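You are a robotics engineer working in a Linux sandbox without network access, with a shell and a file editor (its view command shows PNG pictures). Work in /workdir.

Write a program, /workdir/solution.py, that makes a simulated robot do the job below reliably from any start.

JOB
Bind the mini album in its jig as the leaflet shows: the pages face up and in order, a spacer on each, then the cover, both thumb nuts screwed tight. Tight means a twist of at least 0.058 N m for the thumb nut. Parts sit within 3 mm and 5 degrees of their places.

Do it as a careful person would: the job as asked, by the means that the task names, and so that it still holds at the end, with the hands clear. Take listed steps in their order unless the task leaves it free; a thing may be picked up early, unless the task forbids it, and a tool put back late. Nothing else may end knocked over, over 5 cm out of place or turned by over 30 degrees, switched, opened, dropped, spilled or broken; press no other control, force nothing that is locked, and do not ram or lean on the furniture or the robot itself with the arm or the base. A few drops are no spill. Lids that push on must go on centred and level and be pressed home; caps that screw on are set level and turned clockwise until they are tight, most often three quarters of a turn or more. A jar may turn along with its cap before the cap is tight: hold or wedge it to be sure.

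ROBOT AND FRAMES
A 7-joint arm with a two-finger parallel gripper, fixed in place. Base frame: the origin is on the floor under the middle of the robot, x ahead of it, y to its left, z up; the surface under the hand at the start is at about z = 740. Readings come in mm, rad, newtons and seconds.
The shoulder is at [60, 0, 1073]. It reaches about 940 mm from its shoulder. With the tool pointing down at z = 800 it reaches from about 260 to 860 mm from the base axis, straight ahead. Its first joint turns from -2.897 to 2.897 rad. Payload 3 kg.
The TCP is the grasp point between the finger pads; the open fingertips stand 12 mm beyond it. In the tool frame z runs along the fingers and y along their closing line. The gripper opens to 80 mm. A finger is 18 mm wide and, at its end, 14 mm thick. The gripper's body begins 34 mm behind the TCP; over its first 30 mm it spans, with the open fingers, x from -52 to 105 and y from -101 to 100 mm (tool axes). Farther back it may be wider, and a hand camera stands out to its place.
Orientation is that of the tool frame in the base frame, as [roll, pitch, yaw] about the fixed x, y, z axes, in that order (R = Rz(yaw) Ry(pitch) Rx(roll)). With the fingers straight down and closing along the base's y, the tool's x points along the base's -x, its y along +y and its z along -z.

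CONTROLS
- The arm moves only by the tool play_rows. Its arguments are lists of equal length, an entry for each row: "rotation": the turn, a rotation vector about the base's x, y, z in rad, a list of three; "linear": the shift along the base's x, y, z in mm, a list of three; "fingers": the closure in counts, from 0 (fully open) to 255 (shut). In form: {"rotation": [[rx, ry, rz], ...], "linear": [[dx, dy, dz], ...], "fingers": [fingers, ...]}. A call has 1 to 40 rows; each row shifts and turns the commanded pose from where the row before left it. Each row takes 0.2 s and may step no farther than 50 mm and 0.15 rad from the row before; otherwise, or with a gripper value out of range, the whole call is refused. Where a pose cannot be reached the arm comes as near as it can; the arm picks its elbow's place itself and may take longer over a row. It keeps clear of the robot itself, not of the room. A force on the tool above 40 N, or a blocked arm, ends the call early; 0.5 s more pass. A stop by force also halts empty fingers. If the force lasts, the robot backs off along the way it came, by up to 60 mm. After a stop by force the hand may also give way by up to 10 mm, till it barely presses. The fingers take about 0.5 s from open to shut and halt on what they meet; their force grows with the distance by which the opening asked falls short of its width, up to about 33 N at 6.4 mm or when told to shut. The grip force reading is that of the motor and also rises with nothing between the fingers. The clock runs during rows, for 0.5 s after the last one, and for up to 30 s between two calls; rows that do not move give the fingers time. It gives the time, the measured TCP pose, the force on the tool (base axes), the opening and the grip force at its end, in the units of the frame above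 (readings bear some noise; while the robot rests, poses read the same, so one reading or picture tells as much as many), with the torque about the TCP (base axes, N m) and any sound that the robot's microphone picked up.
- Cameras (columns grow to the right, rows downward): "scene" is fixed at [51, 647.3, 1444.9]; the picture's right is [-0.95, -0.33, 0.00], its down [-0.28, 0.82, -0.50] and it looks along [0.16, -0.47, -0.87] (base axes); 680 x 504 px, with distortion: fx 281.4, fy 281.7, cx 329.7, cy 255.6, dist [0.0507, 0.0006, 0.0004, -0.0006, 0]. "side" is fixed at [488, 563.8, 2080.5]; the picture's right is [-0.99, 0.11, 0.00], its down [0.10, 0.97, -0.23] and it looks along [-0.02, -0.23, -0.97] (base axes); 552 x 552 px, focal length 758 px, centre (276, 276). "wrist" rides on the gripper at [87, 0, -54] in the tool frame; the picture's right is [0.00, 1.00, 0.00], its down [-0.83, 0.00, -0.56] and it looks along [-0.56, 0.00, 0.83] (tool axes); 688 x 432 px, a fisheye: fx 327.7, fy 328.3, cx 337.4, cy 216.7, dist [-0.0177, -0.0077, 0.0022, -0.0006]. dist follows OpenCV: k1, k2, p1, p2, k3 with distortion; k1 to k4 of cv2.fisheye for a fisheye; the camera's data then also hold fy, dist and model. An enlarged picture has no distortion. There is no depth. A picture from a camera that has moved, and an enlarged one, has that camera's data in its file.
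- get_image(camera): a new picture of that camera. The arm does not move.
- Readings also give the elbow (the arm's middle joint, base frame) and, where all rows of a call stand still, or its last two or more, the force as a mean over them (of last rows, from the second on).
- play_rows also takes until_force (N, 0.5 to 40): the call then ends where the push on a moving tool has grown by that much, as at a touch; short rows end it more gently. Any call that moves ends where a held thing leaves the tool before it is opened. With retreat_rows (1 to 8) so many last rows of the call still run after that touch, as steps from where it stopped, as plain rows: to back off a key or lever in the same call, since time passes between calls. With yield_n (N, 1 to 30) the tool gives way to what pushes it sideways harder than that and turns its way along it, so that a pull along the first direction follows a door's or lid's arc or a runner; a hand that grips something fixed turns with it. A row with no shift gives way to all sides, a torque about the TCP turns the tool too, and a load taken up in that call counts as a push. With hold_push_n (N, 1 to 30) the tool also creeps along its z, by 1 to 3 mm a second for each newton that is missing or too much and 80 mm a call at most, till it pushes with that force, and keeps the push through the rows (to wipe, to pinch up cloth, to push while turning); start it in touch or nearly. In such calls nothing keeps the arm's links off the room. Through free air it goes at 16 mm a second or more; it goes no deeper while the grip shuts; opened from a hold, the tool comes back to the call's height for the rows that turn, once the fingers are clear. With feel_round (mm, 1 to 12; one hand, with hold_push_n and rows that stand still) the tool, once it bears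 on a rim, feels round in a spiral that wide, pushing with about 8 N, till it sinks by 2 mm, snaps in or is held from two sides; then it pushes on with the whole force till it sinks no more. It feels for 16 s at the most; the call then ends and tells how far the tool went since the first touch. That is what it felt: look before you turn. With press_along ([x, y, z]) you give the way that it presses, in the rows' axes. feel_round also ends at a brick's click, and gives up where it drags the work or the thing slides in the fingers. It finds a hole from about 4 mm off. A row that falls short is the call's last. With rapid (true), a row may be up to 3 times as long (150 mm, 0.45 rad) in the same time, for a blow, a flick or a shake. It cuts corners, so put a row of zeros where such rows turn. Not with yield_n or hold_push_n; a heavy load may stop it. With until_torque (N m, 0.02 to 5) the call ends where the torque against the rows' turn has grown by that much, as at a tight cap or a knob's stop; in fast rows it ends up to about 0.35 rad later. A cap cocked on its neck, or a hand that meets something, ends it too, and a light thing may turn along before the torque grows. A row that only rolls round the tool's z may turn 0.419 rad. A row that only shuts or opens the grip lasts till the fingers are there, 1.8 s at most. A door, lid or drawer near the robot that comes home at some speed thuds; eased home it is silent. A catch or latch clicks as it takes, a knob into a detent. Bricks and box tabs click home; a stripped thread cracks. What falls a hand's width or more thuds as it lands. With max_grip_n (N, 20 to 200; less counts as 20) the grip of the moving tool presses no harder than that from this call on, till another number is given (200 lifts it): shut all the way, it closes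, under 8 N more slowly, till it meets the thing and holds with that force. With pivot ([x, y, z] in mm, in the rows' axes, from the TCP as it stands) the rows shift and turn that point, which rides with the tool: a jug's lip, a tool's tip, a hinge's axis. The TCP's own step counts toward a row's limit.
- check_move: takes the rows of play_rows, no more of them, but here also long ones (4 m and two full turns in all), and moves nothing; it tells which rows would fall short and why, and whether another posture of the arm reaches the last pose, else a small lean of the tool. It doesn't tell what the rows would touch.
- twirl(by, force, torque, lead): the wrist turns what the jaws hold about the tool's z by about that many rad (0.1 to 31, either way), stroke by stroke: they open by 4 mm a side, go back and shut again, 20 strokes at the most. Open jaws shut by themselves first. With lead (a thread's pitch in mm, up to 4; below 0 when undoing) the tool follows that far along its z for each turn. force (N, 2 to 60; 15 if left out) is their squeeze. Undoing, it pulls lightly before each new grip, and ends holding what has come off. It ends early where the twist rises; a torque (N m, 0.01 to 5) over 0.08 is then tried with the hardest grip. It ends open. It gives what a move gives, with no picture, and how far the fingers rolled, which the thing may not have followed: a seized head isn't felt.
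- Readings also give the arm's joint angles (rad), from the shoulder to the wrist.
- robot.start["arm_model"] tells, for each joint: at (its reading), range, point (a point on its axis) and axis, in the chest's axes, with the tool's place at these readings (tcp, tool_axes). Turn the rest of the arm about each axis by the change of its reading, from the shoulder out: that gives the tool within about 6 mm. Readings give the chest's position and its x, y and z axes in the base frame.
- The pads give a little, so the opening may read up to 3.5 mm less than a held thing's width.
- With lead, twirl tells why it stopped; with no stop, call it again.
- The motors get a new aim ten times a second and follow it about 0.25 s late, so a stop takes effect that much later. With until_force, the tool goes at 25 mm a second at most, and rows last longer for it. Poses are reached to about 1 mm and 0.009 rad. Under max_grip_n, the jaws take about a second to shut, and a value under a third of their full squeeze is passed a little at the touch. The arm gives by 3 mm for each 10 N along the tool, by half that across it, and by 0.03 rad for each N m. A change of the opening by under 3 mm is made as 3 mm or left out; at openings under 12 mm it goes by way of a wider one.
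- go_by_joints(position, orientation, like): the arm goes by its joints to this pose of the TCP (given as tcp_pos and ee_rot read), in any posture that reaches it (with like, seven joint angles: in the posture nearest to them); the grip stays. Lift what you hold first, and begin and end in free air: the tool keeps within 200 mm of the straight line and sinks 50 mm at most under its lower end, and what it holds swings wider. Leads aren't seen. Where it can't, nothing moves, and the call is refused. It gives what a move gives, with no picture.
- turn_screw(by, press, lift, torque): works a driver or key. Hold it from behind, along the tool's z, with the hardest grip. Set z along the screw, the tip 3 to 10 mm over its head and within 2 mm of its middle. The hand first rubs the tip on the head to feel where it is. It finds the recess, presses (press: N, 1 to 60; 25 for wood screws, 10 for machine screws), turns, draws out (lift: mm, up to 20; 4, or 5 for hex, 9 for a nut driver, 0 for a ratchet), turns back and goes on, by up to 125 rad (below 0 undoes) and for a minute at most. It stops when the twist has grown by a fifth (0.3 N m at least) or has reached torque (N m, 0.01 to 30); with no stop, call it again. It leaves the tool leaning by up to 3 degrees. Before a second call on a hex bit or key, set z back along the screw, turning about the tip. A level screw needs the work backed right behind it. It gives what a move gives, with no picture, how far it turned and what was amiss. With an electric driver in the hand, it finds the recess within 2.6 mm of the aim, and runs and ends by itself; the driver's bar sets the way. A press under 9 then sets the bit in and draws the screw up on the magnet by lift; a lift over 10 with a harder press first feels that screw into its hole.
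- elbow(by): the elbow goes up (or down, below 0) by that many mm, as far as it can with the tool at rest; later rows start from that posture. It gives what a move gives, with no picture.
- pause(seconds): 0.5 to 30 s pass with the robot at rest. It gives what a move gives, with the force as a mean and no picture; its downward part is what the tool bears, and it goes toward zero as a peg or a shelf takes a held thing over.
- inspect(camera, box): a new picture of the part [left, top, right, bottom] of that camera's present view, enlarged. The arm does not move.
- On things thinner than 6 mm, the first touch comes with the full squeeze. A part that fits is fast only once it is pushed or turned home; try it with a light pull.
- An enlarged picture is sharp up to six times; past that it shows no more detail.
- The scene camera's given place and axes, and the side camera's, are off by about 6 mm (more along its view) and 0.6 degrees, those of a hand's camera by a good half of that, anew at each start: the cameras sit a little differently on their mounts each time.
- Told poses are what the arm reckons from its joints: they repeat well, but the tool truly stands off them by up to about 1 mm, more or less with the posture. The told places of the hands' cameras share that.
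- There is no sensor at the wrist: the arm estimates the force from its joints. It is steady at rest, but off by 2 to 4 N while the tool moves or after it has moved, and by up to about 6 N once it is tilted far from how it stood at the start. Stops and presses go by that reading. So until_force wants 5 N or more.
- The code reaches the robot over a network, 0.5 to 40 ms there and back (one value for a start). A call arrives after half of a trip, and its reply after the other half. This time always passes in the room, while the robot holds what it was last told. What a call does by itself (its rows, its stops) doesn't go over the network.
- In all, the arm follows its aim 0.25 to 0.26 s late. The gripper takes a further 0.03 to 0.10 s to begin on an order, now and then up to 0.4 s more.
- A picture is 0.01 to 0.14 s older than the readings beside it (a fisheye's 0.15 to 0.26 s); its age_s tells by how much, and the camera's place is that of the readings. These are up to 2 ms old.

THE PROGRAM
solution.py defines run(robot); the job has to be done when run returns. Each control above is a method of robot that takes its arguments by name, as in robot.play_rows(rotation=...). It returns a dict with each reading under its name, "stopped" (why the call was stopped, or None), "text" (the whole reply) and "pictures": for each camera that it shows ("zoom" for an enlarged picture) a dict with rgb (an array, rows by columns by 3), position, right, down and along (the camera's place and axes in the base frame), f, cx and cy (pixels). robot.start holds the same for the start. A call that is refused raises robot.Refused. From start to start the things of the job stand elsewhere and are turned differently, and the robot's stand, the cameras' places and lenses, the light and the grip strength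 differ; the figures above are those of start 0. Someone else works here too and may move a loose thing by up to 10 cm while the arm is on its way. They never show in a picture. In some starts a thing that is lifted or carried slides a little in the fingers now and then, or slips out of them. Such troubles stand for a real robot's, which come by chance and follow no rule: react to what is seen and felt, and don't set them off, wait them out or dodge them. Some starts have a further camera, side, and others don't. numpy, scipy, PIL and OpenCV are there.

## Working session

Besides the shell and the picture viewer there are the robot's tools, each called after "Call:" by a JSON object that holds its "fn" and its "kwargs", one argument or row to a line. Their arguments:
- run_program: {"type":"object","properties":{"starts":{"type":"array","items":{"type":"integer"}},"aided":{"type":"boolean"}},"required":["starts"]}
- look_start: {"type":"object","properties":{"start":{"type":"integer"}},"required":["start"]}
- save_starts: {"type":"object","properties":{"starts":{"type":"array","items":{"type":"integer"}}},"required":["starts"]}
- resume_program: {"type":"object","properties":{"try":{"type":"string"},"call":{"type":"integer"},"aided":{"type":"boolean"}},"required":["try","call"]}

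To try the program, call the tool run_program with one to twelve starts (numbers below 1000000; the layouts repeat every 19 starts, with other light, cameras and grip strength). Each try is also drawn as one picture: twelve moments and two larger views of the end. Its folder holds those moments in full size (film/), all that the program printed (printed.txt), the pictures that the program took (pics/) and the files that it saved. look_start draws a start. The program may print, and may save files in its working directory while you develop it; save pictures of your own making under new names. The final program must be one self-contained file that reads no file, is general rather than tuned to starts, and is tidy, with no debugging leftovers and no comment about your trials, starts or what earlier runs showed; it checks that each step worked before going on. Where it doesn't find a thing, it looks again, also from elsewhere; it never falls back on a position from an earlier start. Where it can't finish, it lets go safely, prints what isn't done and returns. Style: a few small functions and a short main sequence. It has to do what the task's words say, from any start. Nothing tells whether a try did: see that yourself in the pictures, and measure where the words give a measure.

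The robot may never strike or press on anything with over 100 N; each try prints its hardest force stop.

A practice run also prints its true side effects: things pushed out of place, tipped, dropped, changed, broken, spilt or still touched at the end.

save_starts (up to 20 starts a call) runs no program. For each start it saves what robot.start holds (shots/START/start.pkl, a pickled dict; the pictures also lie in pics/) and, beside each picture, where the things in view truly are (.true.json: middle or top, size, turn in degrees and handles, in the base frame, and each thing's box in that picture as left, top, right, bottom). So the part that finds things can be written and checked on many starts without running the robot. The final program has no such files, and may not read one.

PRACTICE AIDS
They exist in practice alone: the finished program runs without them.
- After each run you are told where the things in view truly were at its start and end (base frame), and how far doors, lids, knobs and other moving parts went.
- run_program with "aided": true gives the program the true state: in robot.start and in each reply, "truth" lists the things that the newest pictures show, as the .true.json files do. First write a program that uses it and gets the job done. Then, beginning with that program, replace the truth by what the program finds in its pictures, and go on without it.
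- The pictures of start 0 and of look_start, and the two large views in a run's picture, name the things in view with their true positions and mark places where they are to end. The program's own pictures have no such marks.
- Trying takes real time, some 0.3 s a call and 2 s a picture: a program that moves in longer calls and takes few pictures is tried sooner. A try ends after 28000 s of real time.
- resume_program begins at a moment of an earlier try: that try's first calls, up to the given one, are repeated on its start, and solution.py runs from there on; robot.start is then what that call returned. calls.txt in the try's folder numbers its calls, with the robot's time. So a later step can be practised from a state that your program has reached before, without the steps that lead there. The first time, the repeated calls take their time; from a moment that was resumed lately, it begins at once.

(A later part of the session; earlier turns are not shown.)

```bash
cd /workdir && cat arm.py && cat main.py && cat dev.py && cat dbg.py
```

```text
CROSSING = 835
FINGERTIP = 12
ZOOM = [184, 70, 494, 420]


class Slipped(Exception):
    """The held thing is no longer in the fingers."""


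class Unfinished(Exception):
    """The job cannot be taken further."""


def hand_over(frame, offset=(0, 0, 0)):
    """The tool pose with the fingers pointing at the face of `frame` and closing along its y."""
    return frame @ pose(offset, (0, np.pi, 0))


def lifted(frame, by):
    return pose(by * UP) @ frame


def wrap(angle):
    return (angle + np.pi) % (2 * np.pi) - np.pi


def wrist_twist(tool):
    """About how far the last joint stands from the middle of its range at this tool pose."""
    return wrap(yaw_of(tool) + np.pi - np.arctan2(tool[1, 3], tool[0, 3] - 60) - np.pi / 4)


def path(start, end, step):
    """Poses along a straight line, turning the way that stays within the wrist's range."""
    shift = end[:3, 3] - start[:3, 3]
    spin = wrap(yaw_of(end) - yaw_of(start))
    spin += 2 * np.pi * np.round((wrist_twist(end) - wrist_twist(start) - spin) / (2 * np.pi))
    lean = Rotation.from_matrix((pose(turn=spin * UP) @ start)[:3, :3].T @ end[:3, :3]).as_rotvec()
    count = int(np.ceil(max(np.linalg.norm(shift) / step, (abs(spin) + np.linalg.norm(lean)) / 0.14, 1)))
    poses = []
    for part in np.arange(1, count + 1) / count:
        poses.append(pose(turn=part * spin * UP) @ start @ pose(turn=part * lean))
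        poses[-1][:3, 3] = start[:3, 3] + part * shift
    return poses


class Arm:
    """Keeps track of the commanded pose, the fingers and the wrist camera's corrections."""

    def __init__(self, robot):
        self.robot, self.reading = robot, robot.start
        self.aim, self.fingers, self.mount, self.white = self.tool, 0, np.eye(4), None

    @property
    def tool(self):
        return pose(self.reading["tcp_pos"], Rotation.from_euler("xyz", self.reading["ee_rot"]).as_rotvec())

    def play(self, poses, **options):
        """One row for each pose; False if the call was stopped. What is rounded off a row goes into the next."""
        for first in range(0, len(poses), 40):
            shifts, turns = [], []
            for target in poses[first:first + 40]:
                shifts.append(np.round(target[:3, 3] - self.aim[:3, 3], 1))
                turns.append(np.round(Rotation.from_matrix(target[:3, :3] @ self.aim[:3, :3].T).as_rotvec(), 3))
                position = self.aim[:3, 3] + shifts[-1]
                self.aim = pose(turn=turns[-1]) @ self.aim
                self.aim[:3, 3] = position
            self.reading = self.robot.play_rows(rotation=np.array(turns).tolist(), linear=np.array(shifts).tolist(),
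                                                fingers=[self.fingers] * len(turns), **options)
            if self.reading["stopped"]:
                note("STOP", self.reading["stopped"], self.reading["tcp_pos"], self.reading["force"], self.reading["width"])  #D
                self.aim = self.tool
                if "left the tool" in self.reading["stopped"]:
                    raise Slipped
                return False
        return True

    def move(self, *targets, step=35, rest=3, **options):
        poses, start = [], self.aim
        for target in targets:
            poses += path(start, target, step)
            start = target
        return self.play(poses + [start] * rest, **options)

    def travel(self, target):
        """Up, across and down, so that the fingers and what they hold pass over the posts."""
        ends = [lifted(end, max(0, CROSSING - end[2, 3])) for end in (self.aim, target)]
        return self.move(ends[0], *ends, target)

    def open(self, width=80):
        self.fingers = int(round(255 * (1 - min(width, 80) / 80)))
        self.play([self.aim] * 2)

    def shut(self):
        self.fingers = 255
        self.play([self.aim] * 2, max_grip_n=20)
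        return self.reading["width"]

    def look(self, box=None):
        reply = self.robot.inspect(camera="wrist", box=box) if box else self.robot.get_image(camera="wrist")
        LOG.append(dict(cam=reply["pictures"]["zoom" if box else "wrist"], tool=self.tool, aim=self.aim.copy(), mount=self.mount, white=self.white, tag=TAG[0]))  #D
        return View(reply["pictures"]["zoom" if box else "wrist"], self.mount, self.white)


ORDER = [HEART, SPACER, STAR, SPACER, LEAF, SPACER, BUTTERFLY, SPACER, FLOWER, SPACER, COVER]
GRIP_DEPTH = 4
HALF_TURN = pose(turn=np.pi * UP)
QUARTER_TURN = pose(turn=np.pi / 2 * UP)


def overview(album, back=20, lean=0.0):
    return hand_over(album @ QUARTER_TURN, (-back, 0, 290)) @ pose(turn=(0, lean, 0))


def facing_away(frame):
    return frame if frame[:3, 1] @ frame[:3, 3] > 0 else frame @ HALF_TURN


def find_album(arm):
    """The album back's pose, with y toward the posts."""
    for camera in arm.robot.start["pictures"].values():
        score, guess = search(BACK, View(camera), np.array([250, 0, BACK_TOP]), 700, 4)[0]
        note("album guess", round(score, 2), show(guess))  #D
        if score > 0.6:
            arm.travel(overview(facing_away(guess), 40, 0.5))
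            view = arm.look()
            score, guess = search(BACK, view, guess[:3, 3], 100)[0]
            frame, share = fit(BACK, view, guess)
            note("album", round(score, 2), round(share, 2), show(frame))  #D
            if score > 0.7 and share > 0.7:
                arm.white = view.white
                return facing_away(level([*frame[:2, 3], BACK_TOP], yaw_of(frame)))
    raise Unfinished("the jig with the album back was not found")


def calibrate_on_album(arm, album):
    views = []
    for yaw, roll, pitch, height in ((1.57, 0, 0, 111), (3.1, 0, 0, 75), (1.57, 0, 0.5, 91), (0, 0.4, 0.4, 91),
                                     (0, -0.4, 0.4, 91), (0, 0, 0, 56)):
        arm.move(hand_over(album @ pose(turn=yaw * UP), (0, 0, height)) @ pose(turn=(roll, pitch, 0)))
        views.append(arm.look(ZOOM))
    arm.mount, album = calibrate(views, album)
    note("mount", show(arm.mount), "album", show(album))  #D
    return album


def look_at_album(arm, album):
    arm.travel(hand_over(album, (0, 0, 56)))
    arm.open()
    return arm.look(ZOOM)


def sightings(arm, album, part):
    """Places where the part seems to lie, from one viewpoint after another."""
    for viewpoint in (overview(album, 40, 0.5), overview(album)):
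        arm.travel(viewpoint)
        view = arm.look()
        centre = np.array([*carry(album, (0, -40, 0))[:2], (TABLE if part is NUT else REST_TOP) + part.thickness])
        found = [(score, *fit(part, view, guess)) for score, guess in search(part, view, centre, 440, count=3) if score > 0.4]
        note("seen", part.name, [(round(s, 2), round(q, 2), carry(inverse(album), f[:3, 3]).round().tolist()) for s, f, q in found])  #D
        yield from (frame for score, frame, share in found if share > 0.65)


def locate(arm, album, part):
    """The part's pose, seen from close above it."""
    for frame in sightings(arm, album, part):
        if part is SPACER and frame[:3, 1] @ album[:3, 1] < 0:
            frame = frame @ HALF_TURN
        if part is NUT:
            frame = level(frame[:3, 3], yaw_of(album))
            if carry(inverse(album), frame[:3, 3])[1] > 125 or frame[2, 3] > 765:
                continue
        arm.travel(hand_over(frame, (0, 0, 65)))
        frame, share = fit(part, arm.look(ZOOM), frame)
        note("close", part.name, round(share, 2), show(frame), "twist", round(wrist_twist(arm.aim), 2), arm.reading["joint angles"][6])  #D
        if share > 0.65:
            return level([*frame[:2, 3], (TABLE if part is NUT else REST_TOP) + part.thickness], yaw_of(frame))
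    raise Unfinished(f"no {part.name} was found")


def pick(arm, part, frame):
    """Takes the part by its long edges; gives its pose in the tool frame."""
    grip = hand_over(frame, (0, 0, FINGERTIP - GRIP_DEPTH))
    arm.open(part.width + (4 if part is SPACER else 12))
    arm.move(lifted(grip, 12), rest=1)
    arm.move(grip, step=3)
    note("at grip", (arm.tool - arm.aim)[:3, 3].round(1), arm.reading["force"])  #D
    width = arm.shut()
    note("width", width, arm.reading["grasp_force"])  #D
    if abs(width - part.width) > 3:
        raise Slipped
    arm.move(lifted(grip, 12), step=4, rest=0)
    return inverse(grip) @ frame


def seat_of(part, album, bottom):
    """The part's pose on the posts with its underside `bottom` above the album back."""
    return album @ pose((0, POST_Y if part is SPACER else 0, bottom + part.thickness))


def in_hand(arm, part, held):
    frame, share = fit(part, arm.look(ZOOM), arm.tool @ held, LOOSE)
    if share < 0.5:
        raise Slipped
    arm.seen = frame, share  #D
    return inverse(arm.tool) @ frame


def hole_places(part, frame):
    return carry(frame, [(x, 0 if part is SPACER else POST_Y, 0) for x in (-POST_X, POST_X)])


def thread_on(arm, album, part, held, floor):
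    """Lowers the part over the posts until the fingertips are just above `floor`."""
    arm.travel(seat_of(part, album, POST_TOP + 4) @ inverse(held))
    held = in_hand(arm, part, held)
    note("held", show(hand_over(np.eye(4), (0, 0, 8)) @ held), round(arm.seen[1], 2))  #D
    lowest = floor + 1 + GRIP_DEPTH - part.thickness
    levels = [POST_TOP + 2, THREAD_FOOT + 3, max(lowest, THREAD_FOOT - 3), lowest]
    stage = 0
    for _ in range(16):
        arm.move(seat_of(part, album, levels[stage]) @ inverse(held), step=3)
        before, held = held, in_hand(arm, part, held)
        change = abs(hole_places(part, held) - hole_places(part, before)).max()
        note("  level", levels[stage], "off", (hole_places(part, inverse(album) @ arm.seen[0]) - [(-45, 21, levels[stage] + part.thickness), (45, 21, levels[stage] + part.thickness)]).round(2).tolist(), "chg", round(change, 2), "q", round(arm.seen[1], 2), "err", (inverse(album) @ (arm.tool - arm.aim))[:3, 3].round(1), "F", arm.reading["force"])  #D
        stage = stage + 1 if change < 0.8 else max(stage - 1, 0)
        if stage == len(levels):
            return
    raise Unfinished(f"the {part.name} does not go over the posts")


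def stack(arm, album):
    height = 0
    for part in ORDER:
        TAG[0] = f"{part.name} {height}"  #D
        floor = max(PIN_TOP, height + (4 if part is SPACER else 0))
        for _ in range(4):
            try:
                held = pick(arm, part, locate(arm, album, part))
                thread_on(arm, album, part, held, floor)
                break
            except Slipped:
                arm.open(part.width + 4)
        arm.open(part.width + 6)
        view = look_at_album(arm, album)
        frame, share = fit(part, view, seat_of(part, album, height), LOOSE)
        posts, seen = fit(POSTS, view, album, SLIDING, (2, 1, 0.5))
        note("PLACED", part.name, show(inverse(seat_of(part, album, height)) @ frame), round(share, 2), "posts", show(pose((0, -21, 0)) @ inverse(album) @ posts @ pose((0, 21, 0))), round(seen, 2))  #D
        album = posts
        height += part.thickness
    return album


def run(robot):
    arm = Arm(robot)
    try:
        album = calibrate_on_album(arm, find_album(arm))
        view = look_at_album(arm, album)
        back = fit(BACK, view, album)[0]
        posts = fit(POSTS, view, album, SLIDING, (2, 1, 0.5))[0]
        note("back", show(inverse(album) @ back), "posts", show(inverse(album) @ posts))  #D
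        album = stack(arm, posts)
        note("ALBUM", album.tolist(), arm.mount.tolist(), arm.white.tolist())  #D
    except Unfinished as trouble:
        print("Not done:", trouble)
    finally:  #D
        dump()  #D


import pickle
LOG, TAG = [], [""]
np.set_printoptions(suppress=True, precision=2, linewidth=200, legacy="1.25")
def show(F): return f"{F[:3,3].round(2)} ypr {np.degrees(Rotation.from_matrix(F[:3,:3]).as_euler('ZYX')).round(2)}"
NOTES = []
def note(*a): NOTES.append(f"[{len(LOG)-1}] " + " ".join(str(x) for x in a))
def dump():
    open("notes.txt", "w").write("\n".join(NOTES) + "\n")
    for l in LOG:
        l["cam"] = dict(l["cam"]); l["cam"]["rgb"] = cv2.imencode(".png", l["cam"]["rgb"])[1]
    pickle.dump(LOG, open("log.pkl", "wb"))
from vis import *
import pickle
np.set_printoptions(suppress=True,precision=2,linewidth=200)
def show(F): return f"{F[:3,3].round(2)} ypr {np.degrees(Rotation.from_matrix(F[:3,:3]).as_euler('ZYX')).round(2)}"
def overlay(part,view,F,reach=0.5,scale=1,im=None):
    if im is None: im=cv2.resize(view.camera['rgb'],None,fx=scale,fy=scale,interpolation=cv2.INTER_CUBIC)
    P=np.vstack(part.outline(carry(inverse(F),view.frame[:3,3])))[:,:3]
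    for u in view.project(carry(F,P)): cv2.circle(im,tuple(int(x) for x in np.round(((u+.5)*scale-.5)*16)),12,(255,255,255),-1,cv2.LINE_AA,4)
    for u in match_edges(part,view,F,reach)[1]: cv2.circle(im,tuple(int(x) for x in np.round(((u+.5)*scale-.5)*16)),12,(0,255,0),-1,cv2.LINE_AA,4)
    return im
def save(n,im): cv2.imwrite(n,np.ascontiguousarray(im[:,:,::-1]))
def load(run):
    import glob
    L=pickle.load(open(glob.glob(f'runs/{run}*/log.pkl')[0],'rb'))
    for l in L: l['cam']['rgb']=cv2.imdecode(l['cam']['rgb'],1)
    return L
def view_of(l): return View(l['cam'],l['mount'],l['white'])
```

```bash
cd /workdir && cat runs/008_start0/notes.txt | cut -c1-230 | head -120; cat e7.py; ls runs
```

```text
[-1] album guess 0.94 [558. 332. 759.] ypr [136.   0.   0.]
[0] album 0.95 0.97 [557.91 333.53 757.04] ypr [134.29   0.     0.01]
[6] mount [-2.63 -0.42  2.16] ypr [-0.09 -0.31  0.28] album [559.41 328.32 758.57] ypr [-45.     0.04  -0.01]
[7] back [ 0.53 -0.19 -0.21] ypr [ 0.06 -0.06  0.  ] posts [-0.19 -0.33  0.  ] ypr [ 0.1 -0.   0. ]
[8] seen heart page [(0.72, 1.0, [-221.0, -100.0, -4.0])]
[9] close heart page 0.89 [331.35 413.44 753.45] ypr [-28.83  -0.06  -0.08] twist -2.28 1.435
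[9] at grip [-0.1 -0.2  0.1] [0.4, 0.7, 2.1]
[9] width 57.1 19.4
[10] held [ 0.31 -0.18 -0.43] ypr [ 0.08 -0.15 -0.36] 0.86
[11]   level 43 off [[0.55, -0.31, -0.07], [0.55, 0.01, 0.38]] chg 0.22 q 0.87 err [ 0.4 -0.4  0.1] F [0.0, 0.7, 0.5]
[12]   level 35 off [[-0.51, -0.38, -0.13], [-0.51, -0.08, -0.02]] chg 0.52 q 0.86 err [-0.  -0.1 -0.3] F [0.3, -0.6, 1.8]
[13]   level 29 off [[-0.24, -0.45, 0.01], [-0.24, -0.11, -0.22]] chg 0.34 q 0.86 err [-0.5 -0.4 -0.1] F [-1.0, 0.7, 0.5]
[14]   level 10 off [[-0.66, -0.12, 0.52], [-0.67, 0.2, 0.16]] chg 0.44 q 0.85 err [-0.1  0.   0.2] F [0.6, -1.6, 1.4]
[15] PLACED heart page [-0.37 -0.19  0.18] ypr [ 0.17 -0.08 -0.01] 0.85 posts [-0.55 -0.47  0.  ] ypr [ 0.07 -0.    0.  ] 0.84
[16] seen spacer strip [(0.84, 0.84, [1.0, -216.0, -4.0]), (0.81, 0.84, [-18.0, -80.0, -4.0]), (0.8, 0.84, [-4.0, -182.0, -5.0])]
[17] close spacer strip 0.76 [407.28 176.18 755.81] ypr [-36.89  -0.     0.  ] twist -1.9 1.093
[17] at grip [-0.1  0.3 -0.1] [0.0, 0.6, -0.3]
[17] width 14.9 18.9
[18] held [ 0.21 -0.4   0.15] ypr [ 0.01  0.06 -0.13] 0.82
[19]   level 43 off [[0.75, 0.11, -0.2], [0.75, 0.46, -0.28]] chg 0.48 q 0.8 err [0.6 0.1 0.2] F [-0.2, 0.3, 0.5]
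[20]   level 35 off [[-0.16, -0.23, -0.22], [-0.16, 0.11, -0.12]] chg 0.26 q 0.78 err [ 0.1 -0.1 -0.3] F [-1.1, 1.0, 0.6]
[21]   level 29 off [[-0.04, 1.44, 1.19], [-0.06, 1.52, 2.9]] chg 0.93 q 0.77 err [0.2 1.2 1.8] F [-1.1, 0.7, 4.3]
[22]   level 35 off [[0.74, -0.16, -0.45], [0.73, -0.07, 0.32]] chg 0.39 q 0.78 err [ 0.3 -0.  -0.1] F [0.0, 0.1, 0.6]
[23]   level 29 off [[1.03, 0.65, 1.98], [1.03, 0.65, 2.19]] chg 0.19 q 0.81 err [0.9 0.5 2.2] F [1.1, -0.2, 6.2]
[23] STOP stopped in row 3: the held thing left the tool; the commanded pose is now the measured one [573.3, 342.5, 790.8] [-0.3, 0.3, 2.1] 0.0
[24] seen spacer strip [(0.82, 0.9, [-1.0, 25.0, -5.0]), (0.81, 0.84, [-18.0, -80.0, -4.0]), (0.8, 0.84, [-4.0, -182.0, -4.0])]
[25] close spacer strip 0.94 [574.29 343.03 764.81] ypr [-45.25   0.01  -0.  ] twist -2.18 1.353
[25] at grip [ 0.4  0.6 13.6] [-9.5, -6.2, 30.6]
[25] width 0.0 3.2
[26] seen spacer strip [(0.82, 0.9, [2.0, 25.0, -5.0]), (0.81, 0.84, [-18.0, -80.0, -4.0]), (0.8, 0.84, [-4.0, -182.0, -5.0])]
[27] close spacer strip 0.93 [574.05 343.07 764.62] ypr [-45.29  -0.    -0.  ] twist -2.17 1.349
[27] STOP stopped in row 3: the force on the tool passed its limit at 40 N (the readings are from after the stop); the commanded pose is now the measured one [573.6, 343.5, 777.9] [0.0, 0.0, 2.8] 19.9
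[27] at grip [ 0.2  1.  13.6] [-12.2, -6.7, 30.8]
[27] width 0.0 2.6
[28] seen spacer strip [(0.82, 0.9, [3.0, 25.0, -5.0]), (0.81, 0.85, [-18.0, -80.0, -4.0]), (0.8, 0.84, [-4.0, -182.0, -5.0])]
[29] close spacer strip 0.93 [574.12 342.94 764.87] ypr [-45.29  -0.01  -0.  ] twist -2.17 1.351
[29] STOP stopped in row 3: the force on the tool passed its limit at 40 N (the readings are from after the stop); the commanded pose is now the measured one [573.9, 342.5, 777.9] [-1.0, -0.3, 0.1] 19.9
[29] at grip [ 0.5  0.2 13.8] [-12.6, -7.9, 27.4]
[29] width 0.0 11.4
[30] PLACED spacer strip [ 1.47  1.38 -2.61] ypr [-0.89 -1.67  4.11] 0.93 posts [0.15 0.55 0.  ] ypr [ 0.01 -0.    0.  ] 0.86
[31] seen star page [(0.8, 0.89, [166.0, -152.0, -5.0])]
[32] close star page 0.97 [569.33 104.34 753.68] ypr [-63.51  -0.1   -0.08] twist -2.09 1.229
[32] at grip [ 0.3  0.1 -0. ] [-0.8, 0.6, 1.1]
[32] width 57.1 17.1
[33] held [-0.23 -0.12 -0.16] ypr [-0.06 -0.23 -0.03] 0.84
[34]   level 43 off [[0.1, 0.62, -0.55], [0.1, 0.6, -0.13]] chg 0.2 q 0.82 err [-0.1  0.6 -0.2] F [0.7, 0.2, 2.0]
[35]   level 35 off [[0.02, 0.54, -0.39], [0.02, 0.54, 0.0]] chg 0.33 q 0.74 err [-0.1  0.5  0.2] F [-0.8, 0.2, 1.5]
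[36]   level 29 off [[0.22, 1.11, 2.66], [0.22, 1.17, 2.8]] chg 0.55 q 0.76 err [0.1 1.  2.2] F [-1.3, 0.3, 5.7]
[37]   level 10 off [[0.08, 0.17, 4.89], [0.06, -0.06, 6.95]] chg 6.99 q 0.77 err [0.2 0.6 0.1] F [-0.5, 0.3, 0.4]
[38]   level 29 off [[-0.21, 0.13, -0.4], [-0.21, -0.1, -0.64]] chg 0.17 q 0.78 err [-0.1  0.  -0.6] F [-1.5, 0.6, 0.4]
[39]   level 10 off [[0.15, 1.99, 6.34], [0.15, 1.91, 6.2]] chg 0.23 q 0.78 err [0.1 1.7 5.9] F [-2.9, -0.1, 11.6]
[40] PLACED star page [ 0.29  0.54 -0.03] ypr [-0.44 -0.15  0.08] 0.87 posts [-0.23  0.28  0.  ] ypr [-0.11 -0.    0.  ] 0.67
[41] seen spacer strip [(0.81, 0.84, [-18.0, -81.0, -4.0]), (0.8, 0.84, [-9.0, -149.0, -5.0]), (0.79, 0.84, [-4.0, -182.0, -4.0])]
[42] close spacer strip 0.72 [489.14 284.84 755.76] ypr [-36.91  -0.01   0.  ] twist -2.02 1.255
[42] at grip [ 0.4 -0.   0.2] [-0.7, -0.7, 2.3]
[42] width 15.1 18.1
[43] held [ 0.12  0.35 -0.37] ypr [-0.02  0.08 -0.01] 0.79
[44]   level 43 off [[-0.43, 0.14, 0.39], [-0.43, 0.0, 0.46]] chg 0.45 q 0.78 err [-0.1  0.6  0.2] F [1.0, 0.7, 1.3]
[45]   level 35 off [[0.18, 0.11, -0.11], [0.18, -0.05, 0.1]] chg 0.2 q 0.79 err [0.2 0.1 0.1] F [-0.1, 0.8, 1.3]
[46]   level 29 off [[-0.17, 0.18, 0.05], [-0.17, 0.04, 0.22]] chg 0.42 q 0.78 err [0.2 0.2 0.3] F [1.5, 2.2, 1.2]
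[47]   level 13 off [[-2.93, 0.62, 0.29], [-2.93, 0.51, 0.38]] chg 2.73 q 0.75 err [-0.2  0.4  0.1] F [0.3, 1.5, 2.0]
[48]   level 29 off [[2.38, 0.1, 0.26], [2.38, -0.01, -0.56]] chg 3.04 q 0.76 err [-0.6  0.2 -0.2] F [-2.1, 2.2, 0.4]
[49]   level 35 off [[0.12, 0.13, -0.36], [0.12, 0.01, -0.46]] chg 0.1 q 0.78 err [ 0.1  0.2 -0.4] F [0.7, -0.7, 0.6]
[50]   level 29 off [[-0.22, 0.97, 2.25], [-0.22, 0.93, 2.36]] chg 0.3 q 0.78 err [-0.   0.7  2.3] F [-0.4, -1.1, 6.0]
[51]   level 13 off [[-2.25, -0.52, 0.37], [-2.25, -0.57, 0.65]] chg 2.25 q 0.74 err [-0.  -0.3 -0.1] F [0.0, 0.0, -0.2]
[52]   level 29 off [[1.87, 0.44, -0.3], [1.87, 0.44, -0.48]] chg 2.29 q 0.75 err [-0.5  0.6 -0. ] F [-1.4, 2.6, 1.2]
[53]   level 35 off [[0.55, 0.84, 0.36], [0.55, 0.79, 0.28]] chg 0.61 q 0.79 err [0.4 0.2 0.2] F [0.0, 1.4, 1.5]
[54]   level 29 off [[0.18, -0.37, 0.33], [0.18, -0.39, 0.2]] chg 0.42 q 0.76 err [0.4 0.1 0.4] F [-0.4, 1.5, 1.6]
[55]   level 13 off [[0.53, -0.02, 0.41], [0.53, -0.01, 0.36]] chg 0.22 q 0.76 err [0.4 0.2 0.4] F [-1.0, -1.1, 0.6]
[56] PLACED spacer strip [ 0.17  1.47 -3.73] ypr [0.09 0.25 0.12] 0.89 posts [ 0.03 -0.01  0.  ] ypr [ 0. -0.  0.] 0.86
[57] seen leaf page [(0.71, 0.97, [-198.0, -188.0, -4.0])]
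[58] close leaf page 0.87 [285.18 336.34 753.55] ypr [-31.86  -0.06  -0.09] twist -2.32 1.665
[58] at grip [ 0.3 -0.   0.5] [-2.6, 1.0, 1.5]
[58] width 57.1 19.3
[59] held [-0.36 -0.13 -0.25] ypr [-0.2  -0.07  0.14] 0.82
[60]   level 43 off [[-0.3, 0.47, -0.15], [-0.3, 0.5, 0.01]] chg 0.29 q 0.81 err [-0.1  0.5  0. ] F [0.5, 0.8, -0.6]
[61]   level 35 off [[0.3, 0.49, -0.45], [0.3, 0.54, -0.35]] chg 0.32 q 0.78 err [-0.1  0.4 -0.2] F [-1.0, 0.0, -0.5]
[62]   level 29 off [[0.13, 0.72, 2.5], [0.13, 0.73, 2.61]] chg 0.28 q 0.8 err [0.4 0.9 2.2] F [0.5, -0.2, 5.5]
[63]   level 15 off [[-0.19, 0.12, 4.19], [-0.26, 0.21, 7.73]] chg 7.52 q 0.79 err [-0.1  0.5  0.1] F [1.2, 0.8, 0.4]
[64]   level 29 off [[-0.38, 0.09, -0.09], [-0.38, 0.31, 0.34]] chg 0.19 q 0.75 err [-0.1  0.1  0.1] F [-1.9, 0.7, 0.0]
[65]   level 15 off [[-0.26, 2.0, 5.25], [-0.26, 2.16, 5.57]] chg 0.18 q 0.74 err [-0.1  1.9  5.2] F [-3.5, 1.1, 11.9]
[66] PLACED leaf page [ 0.06 -0.25 -0.02] ypr [ 0.17 -0.11  0.27] 0.86 posts [-0.25 -0.45  0.  ] ypr [ 0.03 -0.    0.  ] 0.86
[67] seen spacer strip [(0.84, 0.95, [-261.0, -120.0, -3.0]), (0.81, 0.84, [-3.0, -182.0, -4.0]), (0.8, 0.83, [-8.0, -148.0, -6.0])]
[68] close spacer strip 0.47 [287.4  431.1  756.22] ypr [-120.9    0.     0. ] twist 2.3 -2.583
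[69] close spacer strip 0.76 [427.85 203.15 755.76] ypr [-36.89  -0.02  -0.  ] twist -1.93 1.178
[69] at grip [-0.1  0.4  0.4] [-0.6, -0.9, 0.4]
[69] width 15.1 19.3
[70] held [ 0.17  0.24 -0.42] ypr [-0.23 -0.16 -0.22] 0.83
[71]   level 43 off [[0.25, 0.24, 0.35], [0.25, 0.26, 0.35]] chg 0.18 q 0.84 err [0.4 0.4 0.5] F [0.0, 0.0, 1.8]
[72]   level 35 off [[-0.07, 0.06, -0.06], [-0.07, 0.14, 0.13]] chg 0.26 q 0.83 err [-0.1  0.4  0.1] F [-1.2, 0.7, 0.7]
[73]   level 29 off [[0.18, 1.23, 2.59], [0.18, 1.41, 2.72]] chg 0.29 q 0.8 err [0.2 1.1 2.8] F [-0.3, -0.4, 6.3]
[74]   level 19 off [[0.39, 1.52, 11.89], [0.39, 1.43, 12.03]] chg 0.96 q 0.81 err [ 0.3  1.6 11.1] F [-5.2, -0.8, 22.8]
[75]   level 29 off [[0.27, 1.41, 2.4], [0.27, 1.32, 2.53]] chg 0.31 q 0.82 err [0.4 1.3 2.8] F [-1.5, 0.2, 6.6]
[76]   level 19 off [[0.43, 1.54, 11.78], [0.43, 1.44, 11.9]] chg 0.92 q 0.82 err [ 0.3  1.6 11. ] F [-4.5, -2.4, 20.3]
[77]   level 29 off [[0.32, 1.45, 2.71], [0.32, 1.34, 2.84]] chg 0.18 q 0.8 err [0.3 1.6 2.6] F [0.1, 0.4, 4.4]
[78]   level 19 off [[0.41, 1.92, 12.01], [0.41, 1.81, 12.14]] chg 0.79 q 0.82 err [ 0.4  1.8 11.4] F [-5.7, -4.3, 20.5]
[79] PLACED spacer strip [-0.42  1.82 -3.5 ] ypr [-0.09 -0.14 -0.05] 0.91 posts [0.52 0.71 0.  ] ypr [-0.09 -0.    0.  ] 0.86
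[80] seen butterfly page [(0.76, 0.99, [215.0, 22.0, -6.0])]
[81] close butterfly page 0.91 [726.25 192.49 753.25] ypr [-57.5   -0.08  -0.05] twist -2.07 1.251
[81] at grip [ 0.3 -0.1  0.2] [-0.2, 0.7, 1.5]
[81] width 57.1 16.9
[82] held [-0.31 -0.02 -0.6 ] ypr [-0.2  -0.15 -0.15] 0.86
[83]   level 43 off [[-0.01, -0.13, -0.09], [-0.01, -0.17, 0.43]] chg 0.21 q 0.86 err [-0.1 -0.   0.5] F [-1.3, 1.8, 0.9]
[84]   level 35 off [[-0.36, -0.01, 0.09], [-0.36, -0.05, 0.02]] chg 0.22 q 0.84 err [-0.1  0.   0.1] F [-1.1, -0.5, -0.2]
[85]   level 29 off [[-0.17, 0.19, -0.1], [-0.17, 0.2, -0.05]] chg 0.23 q 0.86 err [-0.4  0.5 -0. ] F [-0.4, 0.2, 1.6]
[86]   level 21 off [[-0.18, 0.19, 0.4], [-0.18, 0.19, 0.45]] chg 0.4 q 0.85 err [ 0.1 -0.1  0.1] F [-1.1, 1.1, 1.0]
[87] PLACED butterfly page [-0.22  0.11 -0.39] ypr [-0.   -0.03 -0.1 ] 0.89 posts [-0.51 -0.29 -0.  ] ypr [ 0.02 -0.   -0.  ] 0.83
[88] seen spacer strip [(0.84, 0.95, [-261.0, -121.0, -3.0]), (0.8, 0.84, [-8.0, -149.0, -5.0]), (0.78, 0.85, [-13.0, -114.0, -4.0])]
[89] close spacer strip 0.49 [287.31 431.36 755.87] ypr [-120.91    0.      0.01] twist 2.3 -2.684
[90] close spacer strip 0.73 [448.26 230.31 755.72] ypr [-36.91  -0.01  -0.  ] twist -1.97 1.14
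[90] at grip [0.1 0.3 0.1] [-0.7, -0.1, 1.4]
[90] width 14.9 19.7
[91] held [ 0.18  0.03 -0.49] ypr [ 0.06 -0.28 -0.  ] 0.76
[92]   level 43 off [[-0.36, -0.06, 0.61], [-0.37, 0.41, 0.9]] chg 0.23 q 0.74 err [-0.3  0.3  0.5] F [-0.8, 1.1, 1.4]
[93]   level 35 off [[-0.24, -0.19, -0.24], [-0.24, 0.31, -0.06]] chg 0.26 q 0.74 err [-0.1  0.2  0.1] F [0.0, 0.2, 1.2]
[94]   level 29 off [[-0.31, 0.41, 2.15], [-0.31, 0.87, 2.28]] chg 0.28 q 0.74 err [-0.1  0.6  2.1] F [-1.4, 0.4, 5.1]
[95]   level 25 off [[0.11, 1.04, 5.88], [0.11, 1.25, 6.01]] chg 0.52 q 0.72 err [-0.3  1.   5.5] F [-5.0, -0.5, 13.2]
[96] PLACED spacer strip [-1.28  1.64 -4.11] ypr [-0.28 -0.18 -0.09] 0.89 posts [0.42 0.29 0.  ] ypr [ 0.03 -0.    0.  ] 0.84
[97] seen flower page [(0.74, 0.92, [-242.0, -14.0, -3.0])]
[98] close flower page 0.97 [377.73 490.77 753.46] ypr [-32.82  -0.13  -0.09] twist -2.36 1.59


ORDER = [HEART, SPACER, STAR, SPACER, LEAF, SPACER, BUTTERFLY, SPACER, FLOWER, SPACER, COVER]
GRIP_DEPTH = 4
HALF_TURN = pose(turn=np.pi * UP)
QUARTER_TURN = pose(turn=np.pi / 2 * UP)


def overview(album, back=20, lean=0.0):
    return hand_over(album @ QUARTER_TURN, (-back, 0, 290)) @ pose(turn=(0, lean, 0))


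def facing_away(frame):
    return frame if frame[:3, 1] @ frame[:3, 3] > 0 else frame @ HALF_TURN


def find_album(arm):
    """The album back's pose, with y toward the posts."""
    for camera in arm.robot.start["pictures"].values():
        score, guess = search(BACK, View(camera), np.array([250, 0, BACK_TOP]), 700, 4)[0]
        note("album guess", round(score, 2), show(guess))  #D
        if score > 0.6:
            arm.travel(overview(facing_away(guess), 40, 0.5))
            view = arm.look()
            score, guess = search(BACK, view, guess[:3, 3], 100)[0]
            frame, share = fit(BACK, view, guess)
            note("album", round(score, 2), round(share, 2), show(frame))  #D
            if score > 0.7 and share > 0.7:
                arm.white = view.white
                return facing_away(level([*frame[:2, 3], BACK_TOP], yaw_of(frame)))
    raise Unfinished("the jig with the album back was not found")


def calibrate_on_album(arm, album):
    views = []
    for yaw, roll, pitch, height in ((1.57, 0, 0, 111), (3.1, 0, 0, 75), (1.57, 0, 0.5, 91), (0, 0.4, 0.4, 91),
                                     (0, -0.4, 0.4, 91), (0, 0, 0, 56)):
        arm.move(hand_over(album @ pose(turn=yaw * UP), (0, 0, height)) @ pose(turn=(roll, pitch, 0)))
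        views.append(arm.look(ZOOM))
    arm.mount, album = calibrate(views, album)
    note("mount", show(arm.mount), "album", show(album))  #D
    return album


def look_at_album(arm, album):
    arm.travel(hand_over(album, (0, 0, 56)))
    arm.open()
    return arm.look(ZOOM)


def sightings(arm, album, part):
    """Places where the part seems to lie, from one viewpoint after another."""
    for viewpoint in (overview(album, 40, 0.5), overview(album)):
        arm.travel(viewpoint)
        view = arm.look()
        centre = np.array([*carry(album, (0, -40, 0))[:2], (TABLE if part is NUT else REST_TOP) + part.thickness])
        found = [(score, *fit(part, view, guess)) for score, guess in search(part, view, centre, 440, count=3) if score > 0.4]
        note("seen", part.name, [(round(s, 2), round(q, 2), carry(inverse(album), f[:3, 3]).round().tolist()) for s, f, q in found])  #D
        yield from (frame for score, frame, share in found if share > 0.65)


def locate(arm, album, part):
    """The part's pose, seen from close above it."""
    for frame in sightings(arm, album, part):
        if part is SPACER and frame[:3, 1] @ album[:3, 1] < 0:
            frame = frame @ HALF_TURN
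        if part is NUT:
            frame = level(frame[:3, 3], yaw_of(album))
            if carry(inverse(album), frame[:3, 3])[1] > 125 or frame[2, 3] > 765:
                continue
        arm.travel(hand_over(frame, (0, 0, 65)))
        frame, share = fit(part, arm.look(ZOOM), frame)
        note("close", part.name, round(share, 2), show(frame), "twist", round(wrist_twist(arm.aim), 2), arm.reading["joint angles"][6])  #D
        if share > 0.65:
            return level([*frame[:2, 3], (TABLE if part is NUT else REST_TOP) + part.thickness], yaw_of(frame))
    raise Unfinished(f"no {part.name} was found")


def pick(arm, part, frame):
    """Takes the part by its long edges; gives its pose in the tool frame."""
    grip = hand_over(frame, (0, 0, FINGERTIP - GRIP_DEPTH))
    arm.open(part.width + (4 if part is SPACER else 12))
    arm.move(lifted(grip, 12), rest=1)
    arm.move(grip, step=3)
    note("at grip", (arm.tool - arm.aim)[:3, 3].round(1), arm.reading["force"])  #D
    width = arm.shut()
    note("width", width, arm.reading["grasp_force"])  #D
    if abs(width - part.width) > 3:
        raise Slipped
    arm.move(lifted(grip, 12), step=4, rest=0)
    return inverse(grip) @ frame


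def seat_of(part, album, bottom):
    """The part's pose on the posts with its underside `bottom` above the album back."""
    return album @ pose((0, POST_Y if part is SPACER else 0, bottom + part.thickness))


def in_hand(arm, part, held):
    frame, share = fit(part, arm.look(ZOOM), arm.tool @ held, LOOSE)
    if share < 0.5:
        raise Slipped
    arm.seen = frame, share  #D
    return inverse(arm.tool) @ frame


def hole_places(part, frame):
    return carry(frame, [(x, 0 if part is SPACER else POST_Y, 0) for x in (-POST_X, POST_X)])


def thread_on(arm, album, part, held, floor):
    """Lowers the part over the posts until the fingertips are just above `floor`."""
    arm.travel(seat_of(part, album, POST_TOP + 4) @ inverse(held))
    held = in_hand(arm, part, held)
    note("held", show(hand_over(np.eye(4), (0, 0, 8)) @ held), round(arm.seen[1], 2))  #D
    lowest = floor + 1 + GRIP_DEPTH - part.thickness
    levels = [POST_TOP + 2, THREAD_FOOT + 3, max(lowest, THREAD_FOOT - 3), lowest]
    stage = 0
    for _ in range(16):
        arm.move(seat_of(part, album, levels[stage]) @ inverse(held), step=3)
        before, held = held, in_hand(arm, part, held)
        change = abs(hole_places(part, held) - hole_places(part, before)).max()
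        note("  level", levels[stage], "off", (hole_places(part, inverse(album) @ arm.seen[0]) - [(-45, 21, levels[stage] + part.thickness), (45, 21, levels[stage] + part.thickness)]).round(2).tolist(), "chg", round(change, 2), "q", round(arm.seen[1], 2), "err", (inverse(album) @ (arm.tool - arm.aim))[:3, 3].round(1), "F", arm.reading["force"])  #D
        stage = stage + 1 if change < 0.8 else max(stage - 1, 0)
        if stage == len(levels):
            return
    raise Unfinished(f"the {part.name} does not go over the posts")


def stack(arm, album):
    height = 0
    for part in ORDER:
        TAG[0] = f"{part.name} {height}"  #D
        floor = max(PIN_TOP, height + (4 if part is SPACER else 0))
        for _ in range(4):
            try:
                held = pick(arm, part, locate(arm, album, part))
                thread_on(arm, album, part, held, floor)
                break
            except Slipped:
                arm.open(part.width + 4)
        arm.open(part.width + 6)
        view = look_at_album(arm, album)
        frame, share = fit(part, view, seat_of(part, album, height), LOOSE)
        posts, seen = fit(POSTS, view, album, SLIDING, (2, 1, 0.5))
        note("PLACED", part.name, show(inverse(seat_of(part, album, height)) @ frame), round(share, 2), "posts", show(pose((0, -21, 0)) @ inverse(album) @ posts @ pose((0, 21, 0))), round(seen, 2))  #D
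        album = posts
        height += part.thickness
    return album



ALB,MNT,WH=np.array([[0.7078682606610797, 0.7063442005213217, 0.0006292364830195998, 559.1080753058083], [-0.7063441734297344, 0.7078685028131109, -0.0003023028101064512, 328.96975524883896], [-0.0006589465238704622, -0.00023046695910730228, 0.9999997563371997, 758.5725255496842], [0.0, 0.0, 0.0, 1.0]]),np.array([[0.9999843775034274, 0.0014708375164907044, -0.005392716020963507, -2.6295405381350947], [-0.0014968913685924731, 0.9999872129263121, -0.0048304554751143185, -0.42142476616027763], [0.005385542248771832, 0.004838452321405265, 0.9999737923134886, 2.1596797007847024], [0.0, 0.0, 0.0, 1.0]]),np.array([209.54763793945312, 202.40084838867188, 190.7240753173828])


def run(robot):
    arm = Arm(robot); arm.mount=MNT; arm.white=WH; album=ALB
    try:
        top = hand_over(album,(45,21,33+17))@pose(turn=(0,0,-2.5))
        arm.travel(lifted(top,20)); arm.open(30); arm.move(top,step=4)
        note(arm.reading["moment"],arm.reading["joint angles"])
        arm.shut(); note(arm.reading["moment"])
        for grip in (20,200):
            out=[]
            for k in range(22):
                arm.move(arm.aim@pose(turn=(0,0,0.05)),rest=2,max_grip_n=grip)
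                out.append(arm.reading["moment"][2])
                if "crack" in arm.reading["text"]: note("CRACK",k)
            note(grip,arm.reading["grasp_force"],out)
        for t in (0.13,0.17,0.22,0.3,0.4,0.6):
            r=robot.twirl(by=3,lead=0.8,torque=t); arm.reading=r; arm.aim=arm.tool; arm.fingers=int(255*(1-r["width"]/80))
            note(t,r["clock"],r["fingers rolled"],r["strokes"],r["stopped"],r["tcp_pos"],r["moment"],r["text"].split("stops so far")[-1].replace("\n"," | "), "crack" in r["text"])
        arm.move(lifted(arm.aim,30))
        look_at_album(arm,album)
    finally:
        dump()
002_start0
003_start0
004_start0
005_start0
006_start0
006_start11
006_start3
006_start9
007_start0
008_start0
009_start0
009_start9
010_start0
011_start0
012_start0
```

View /workdir/start0/pics/000_side.png

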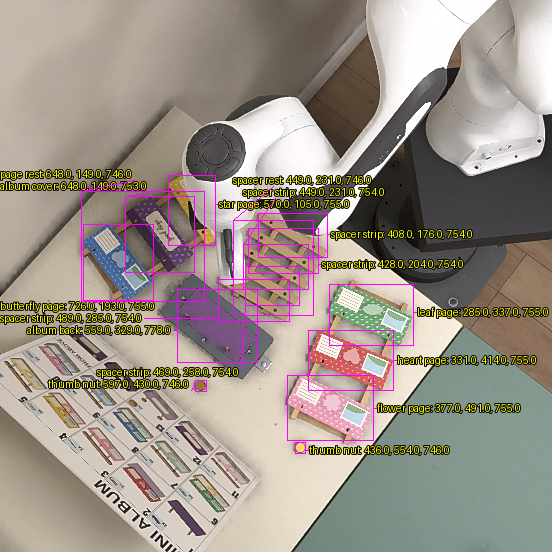

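```bash
cd /workdir && cat e6.py; cat e5.py | head -70; ls runs/008_start0 runs/012_start0; ls runs/008_start0/film
```

```text
ORDER = [HEART, SPACER, STAR, SPACER, LEAF, SPACER, BUTTERFLY, SPACER, FLOWER, SPACER, COVER]
GRIP_DEPTH = 4
HALF_TURN = pose(turn=np.pi * UP)
QUARTER_TURN = pose(turn=np.pi / 2 * UP)


def overview(album, back=20, lean=0.0):
    return hand_over(album @ QUARTER_TURN, (-back, 0, 290)) @ pose(turn=(0, lean, 0))


def facing_away(frame):
    return frame if frame[:3, 1] @ frame[:3, 3] > 0 else frame @ HALF_TURN


def find_album(arm):
    """The album back's pose, with y toward the posts."""
    for camera in arm.robot.start["pictures"].values():
        score, guess = search(BACK, View(camera), np.array([250, 0, BACK_TOP]), 700, 4)[0]
        note("album guess", round(score, 2), show(guess))  #D
        if score > 0.6:
            arm.travel(overview(facing_away(guess), 40, 0.5))
            view = arm.look()
            score, guess = search(BACK, view, guess[:3, 3], 100)[0]
            frame, share = fit(BACK, view, guess)
            note("album", round(score, 2), round(share, 2), show(frame))  #D
            if score > 0.7 and share > 0.7:
                arm.white = view.white
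                return facing_away(level([*frame[:2, 3], BACK_TOP], yaw_of(frame)))
    raise Unfinished("the jig with the album back was not found")


def calibrate_on_album(arm, album):
    views = []
    for yaw, roll, pitch, height in ((1.57, 0, 0, 111), (3.1, 0, 0, 75), (1.57, 0, 0.5, 91), (0, 0.4, 0.4, 91),
                                     (0, -0.4, 0.4, 91), (0, 0, 0, 56)):
        arm.move(hand_over(album @ pose(turn=yaw * UP), (0, 0, height)) @ pose(turn=(roll, pitch, 0)))
        views.append(arm.look(ZOOM))
    arm.mount, album = calibrate(views, album)
    note("mount", show(arm.mount), "album", show(album))  #D
    return album


def look_at_album(arm, album):
    arm.travel(hand_over(album, (0, 0, 56)))
    arm.open()
    return arm.look(ZOOM)


def sightings(arm, album, part):
    """Places where the part seems to lie, from one viewpoint after another."""
    for viewpoint in (overview(album, 40, 0.5), overview(album)):
        arm.travel(viewpoint)
        view = arm.look()
        centre = np.array([*carry(album, (0, -40, 0))[:2], (TABLE if part is NUT else REST_TOP) + part.thickness])
        found = [(score, *fit(part, view, guess)) for score, guess in search(part, view, centre, 440, count=3) if score > 0.4]
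        note("seen", part.name, [(round(s, 2), round(q, 2), carry(inverse(album), f[:3, 3]).round().tolist()) for s, f, q in found])  #D
        yield from (frame for score, frame, share in found if share > 0.65)


def locate(arm, album, part):
    """The part's pose, seen from close above it."""
    for frame in sightings(arm, album, part):
        if part is SPACER and frame[:3, 1] @ album[:3, 1] < 0:
            frame = frame @ HALF_TURN
        if part is NUT:
            frame = level(frame[:3, 3], yaw_of(album))
            if carry(inverse(album), frame[:3, 3])[1] > 125 or frame[2, 3] > 765:
                continue
        arm.travel(hand_over(frame, (0, 0, 65)))
        frame, share = fit(part, arm.look(ZOOM), frame)
        note("close", part.name, round(share, 2), show(frame), "twist", round(wrist_twist(arm.aim), 2), arm.reading["joint angles"][6])  #D
        if share > 0.65:
            return level([*frame[:2, 3], (TABLE if part is NUT else REST_TOP) + part.thickness], yaw_of(frame))
    raise Unfinished(f"no {part.name} was found")


def pick(arm, part, frame):
    """Takes the part by its long edges; gives its pose in the tool frame."""
    grip = hand_over(frame, (0, 0, FINGERTIP - GRIP_DEPTH))
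    arm.open(part.width + (4 if part is SPACER else 12))
    arm.move(lifted(grip, 12), rest=1)
    arm.move(grip, step=3)
    note("at grip", (arm.tool - arm.aim)[:3, 3].round(1), arm.reading["force"])  #D
    width = arm.shut()
    note("width", width, arm.reading["grasp_force"])  #D
    if abs(width - part.width) > 3:
        raise Slipped
    arm.move(lifted(grip, 12), step=4, rest=0)
    return inverse(grip) @ frame


def seat_of(part, album, bottom):
    """The part's pose on the posts with its underside `bottom` above the album back."""
    return album @ pose((0, POST_Y if part is SPACER else 0, bottom + part.thickness))


def in_hand(arm, part, held):
    frame, share = fit(part, arm.look(ZOOM), arm.tool @ held, LOOSE)
    if share < 0.5:
        raise Slipped
    arm.seen = frame, share  #D
    return inverse(arm.tool) @ frame


def hole_places(part, frame):
    return carry(frame, [(x, 0 if part is SPACER else POST_Y, 0) for x in (-POST_X, POST_X)])


def thread_on(arm, album, part, held, floor):
    """Lowers the part over the posts until the fingertips are just above `floor`."""
    arm.travel(seat_of(part, album, POST_TOP + 4) @ inverse(held))
    held = in_hand(arm, part, held)
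    note("held", show(hand_over(np.eye(4), (0, 0, 8)) @ held), round(arm.seen[1], 2))  #D
    lowest = floor + 1 + GRIP_DEPTH - part.thickness
    levels = [POST_TOP + 2, THREAD_FOOT + 3, max(lowest, THREAD_FOOT - 3), lowest]
    stage = 0
    for _ in range(16):
        arm.move(seat_of(part, album, levels[stage]) @ inverse(held), step=3)
        before, held = held, in_hand(arm, part, held)
        change = abs(hole_places(part, held) - hole_places(part, before)).max()
        note("  level", levels[stage], "off", (hole_places(part, inverse(album) @ arm.seen[0]) - [(-45, 21, levels[stage] + part.thickness), (45, 21, levels[stage] + part.thickness)]).round(2).tolist(), "chg", round(change, 2), "q", round(arm.seen[1], 2), "err", (inverse(album) @ (arm.tool - arm.aim))[:3, 3].round(1), "F", arm.reading["force"])  #D
        stage = stage + 1 if change < 0.8 else max(stage - 1, 0)
        if stage == len(levels):
            return
    raise Unfinished(f"the {part.name} does not go over the posts")


def stack(arm, album):
    height = 0
    for part in ORDER:
        TAG[0] = f"{part.name} {height}"  #D
        floor = max(PIN_TOP, height + (4 if part is SPACER else 0))
        for _ in range(4):
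            try:
                held = pick(arm, part, locate(arm, album, part))
                thread_on(arm, album, part, held, floor)
                break
            except Slipped:
                arm.open(part.width + 4)
        arm.open(part.width + 6)
        view = look_at_album(arm, album)
        frame, share = fit(part, view, seat_of(part, album, height), LOOSE)
        posts, seen = fit(POSTS, view, album, SLIDING, (2, 1, 0.5))
        note("PLACED", part.name, show(inverse(seat_of(part, album, height)) @ frame), round(share, 2), "posts", show(pose((0, -21, 0)) @ inverse(album) @ posts @ pose((0, 21, 0))), round(seen, 2))  #D
        album = posts
        height += part.thickness
    return album



ALB,MNT,WH=np.array([[0.7078682606610797, 0.7063442005213217, 0.0006292364830195998, 559.1080753058083], [-0.7063441734297344, 0.7078685028131109, -0.0003023028101064512, 328.96975524883896], [-0.0006589465238704622, -0.00023046695910730228, 0.9999997563371997, 758.5725255496842], [0.0, 0.0, 0.0, 1.0]]),np.array([[0.9999843775034274, 0.0014708375164907044, -0.005392716020963507, -2.6295405381350947], [-0.0014968913685924731, 0.9999872129263121, -0.0048304554751143185, -0.42142476616027763], [0.005385542248771832, 0.004838452321405265, 0.9999737923134886, 2.1596797007847024], [0.0, 0.0, 0.0, 1.0]]),np.array([209.54763793945312, 202.40084838867188, 190.7240753173828])

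def run(robot):
    arm = Arm(robot); arm.mount=MNT; arm.white=WH; album=ALB
    try:
        for side in (-1,1):
            frame = locate(arm, album, NUT)
            frame = level([*frame[:2,3],752], yaw_of(album)+np.pi/2*0)
            grip = hand_over(frame,(0,0,5))
            arm.open(30); arm.move(lifted(grip,15),rest=1); arm.move(grip,step=3)
            note("nut width",arm.shut(),arm.reading["grasp_force"])
            arm.move(lifted(grip,15),step=4,rest=0)
            top = hand_over(album,(side*45,21,41+17))
            arm.travel(lifted(top,4)); arm.look(ZOOM); arm.look([280,250,400,370])
            for dz in (0,-2,-4):
                arm.move(lifted(top,dz),step=2); note(dz,(arm.tool-arm.aim)[:3,3].round(1),arm.reading["force"])
            arm.look([280,250,400,370])
            arm.move(lifted(top,-2.5),step=2)
            for k in range(5):
                r=robot.twirl(by=20,lead=0.8,torque=0.075); arm.reading=r; arm.aim=arm.tool; arm.fingers=int(255*(1-r["width"]/80))
                note(r["text"]); note(r.keys())
                arm.look([280,250,400,370])
                if r["stopped"] or "twist" in r["text"]: break
            arm.move(lifted(arm.aim,30))
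        look_at_album(arm,album)
    finally:
        dump()


ORDER = [HEART, SPACER, STAR, SPACER, LEAF, SPACER, BUTTERFLY, SPACER, FLOWER, SPACER, COVER]
GRIP_DEPTH = 4
HALF_TURN = pose(turn=np.pi * UP)
QUARTER_TURN = pose(turn=np.pi / 2 * UP)


def overview(album, back=20, lean=0.0):
    return hand_over(album @ QUARTER_TURN, (-back, 0, 290)) @ pose(turn=(0, lean, 0))


def facing_away(frame):
    return frame if frame[:3, 1] @ frame[:3, 3] > 0 else frame @ HALF_TURN


def find_album(arm):
    """The album back's pose, with y toward the posts."""
    for camera in arm.robot.start["pictures"].values():
        score, guess = search(BACK, View(camera), np.array([250, 0, BACK_TOP]), 700, 4)[0]
        note("album guess", round(score, 2), show(guess))  #D
        if score > 0.6:
            arm.travel(overview(facing_away(guess), 40, 0.5))
            view = arm.look()
            score, guess = search(BACK, view, guess[:3, 3], 100)[0]
            frame, share = fit(BACK, view, guess)
            note("album", round(score, 2), round(share, 2), show(frame))  #D
            if score > 0.7 and share > 0.7:
                arm.white = view.white
                return facing_away(level([*frame[:2, 3], BACK_TOP], yaw_of(frame)))
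    raise Unfinished("the jig with the album back was not found")


def calibrate_on_album(arm, album):
    views = []
    for yaw, roll, pitch, height in ((1.57, 0, 0, 111), (3.1, 0, 0, 75), (1.57, 0, 0.5, 91), (0, 0.4, 0.4, 91),
                                     (0, -0.4, 0.4, 91), (0, 0, 0, 56)):
        arm.move(hand_over(album @ pose(turn=yaw * UP), (0, 0, height)) @ pose(turn=(roll, pitch, 0)))
        views.append(arm.look(ZOOM))
    arm.mount, album = calibrate(views, album)
    note("mount", show(arm.mount), "album", show(album))  #D
    return album


def look_at_album(arm, album):
    arm.travel(hand_over(album, (0, 0, 56)))
    arm.open()
    return arm.look(ZOOM)


def sightings(arm, album, part):
    """Places where the part seems to lie, from one viewpoint after another."""
    for viewpoint in (overview(album, 40, 0.5), overview(album)):
        arm.travel(viewpoint)
        view = arm.look()
        centre = np.array([*carry(album, (0, -40, 0))[:2], (TABLE if part is NUT else REST_TOP) + part.thickness])
        found = [(score, *fit(part, view, guess)) for score, guess in search(part, view, centre, 440, count=3) if score > 0.4]
        note("seen", part.name, [(round(s, 2), round(q, 2), carry(inverse(album), f[:3, 3]).round().tolist()) for s, f, q in found])  #D
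        yield from (frame for score, frame, share in found if share > 0.65)


def locate(arm, album, part):
    """The part's pose, seen from close above it."""
    for frame in sightings(arm, album, part):
        if part is SPACER and frame[:3, 1] @ album[:3, 1] < 0:
            frame = frame @ HALF_TURN
        if part is NUT:
            frame = level(frame[:3, 3], yaw_of(album))
            if carry(inverse(album), frame[:3, 3])[1] > 125 or frame[2, 3] > 765:
                continue
runs/008_start0:
calls.txt
film
film.png
log.pkl
notes.txt
pics
printed.txt
solution.py

runs/012_start0:
calls.txt
film
film.png
log.pkl
notes.txt
pics
printed.txt
solution.py
00_0s.png
01_26s.png
02_55s.png
03_81s.png
04_108s.png
05_138s.png
06_163s.png
07_205s.png
08_260s.png
09_335s.png
10_418s.png
11_518s.png
```

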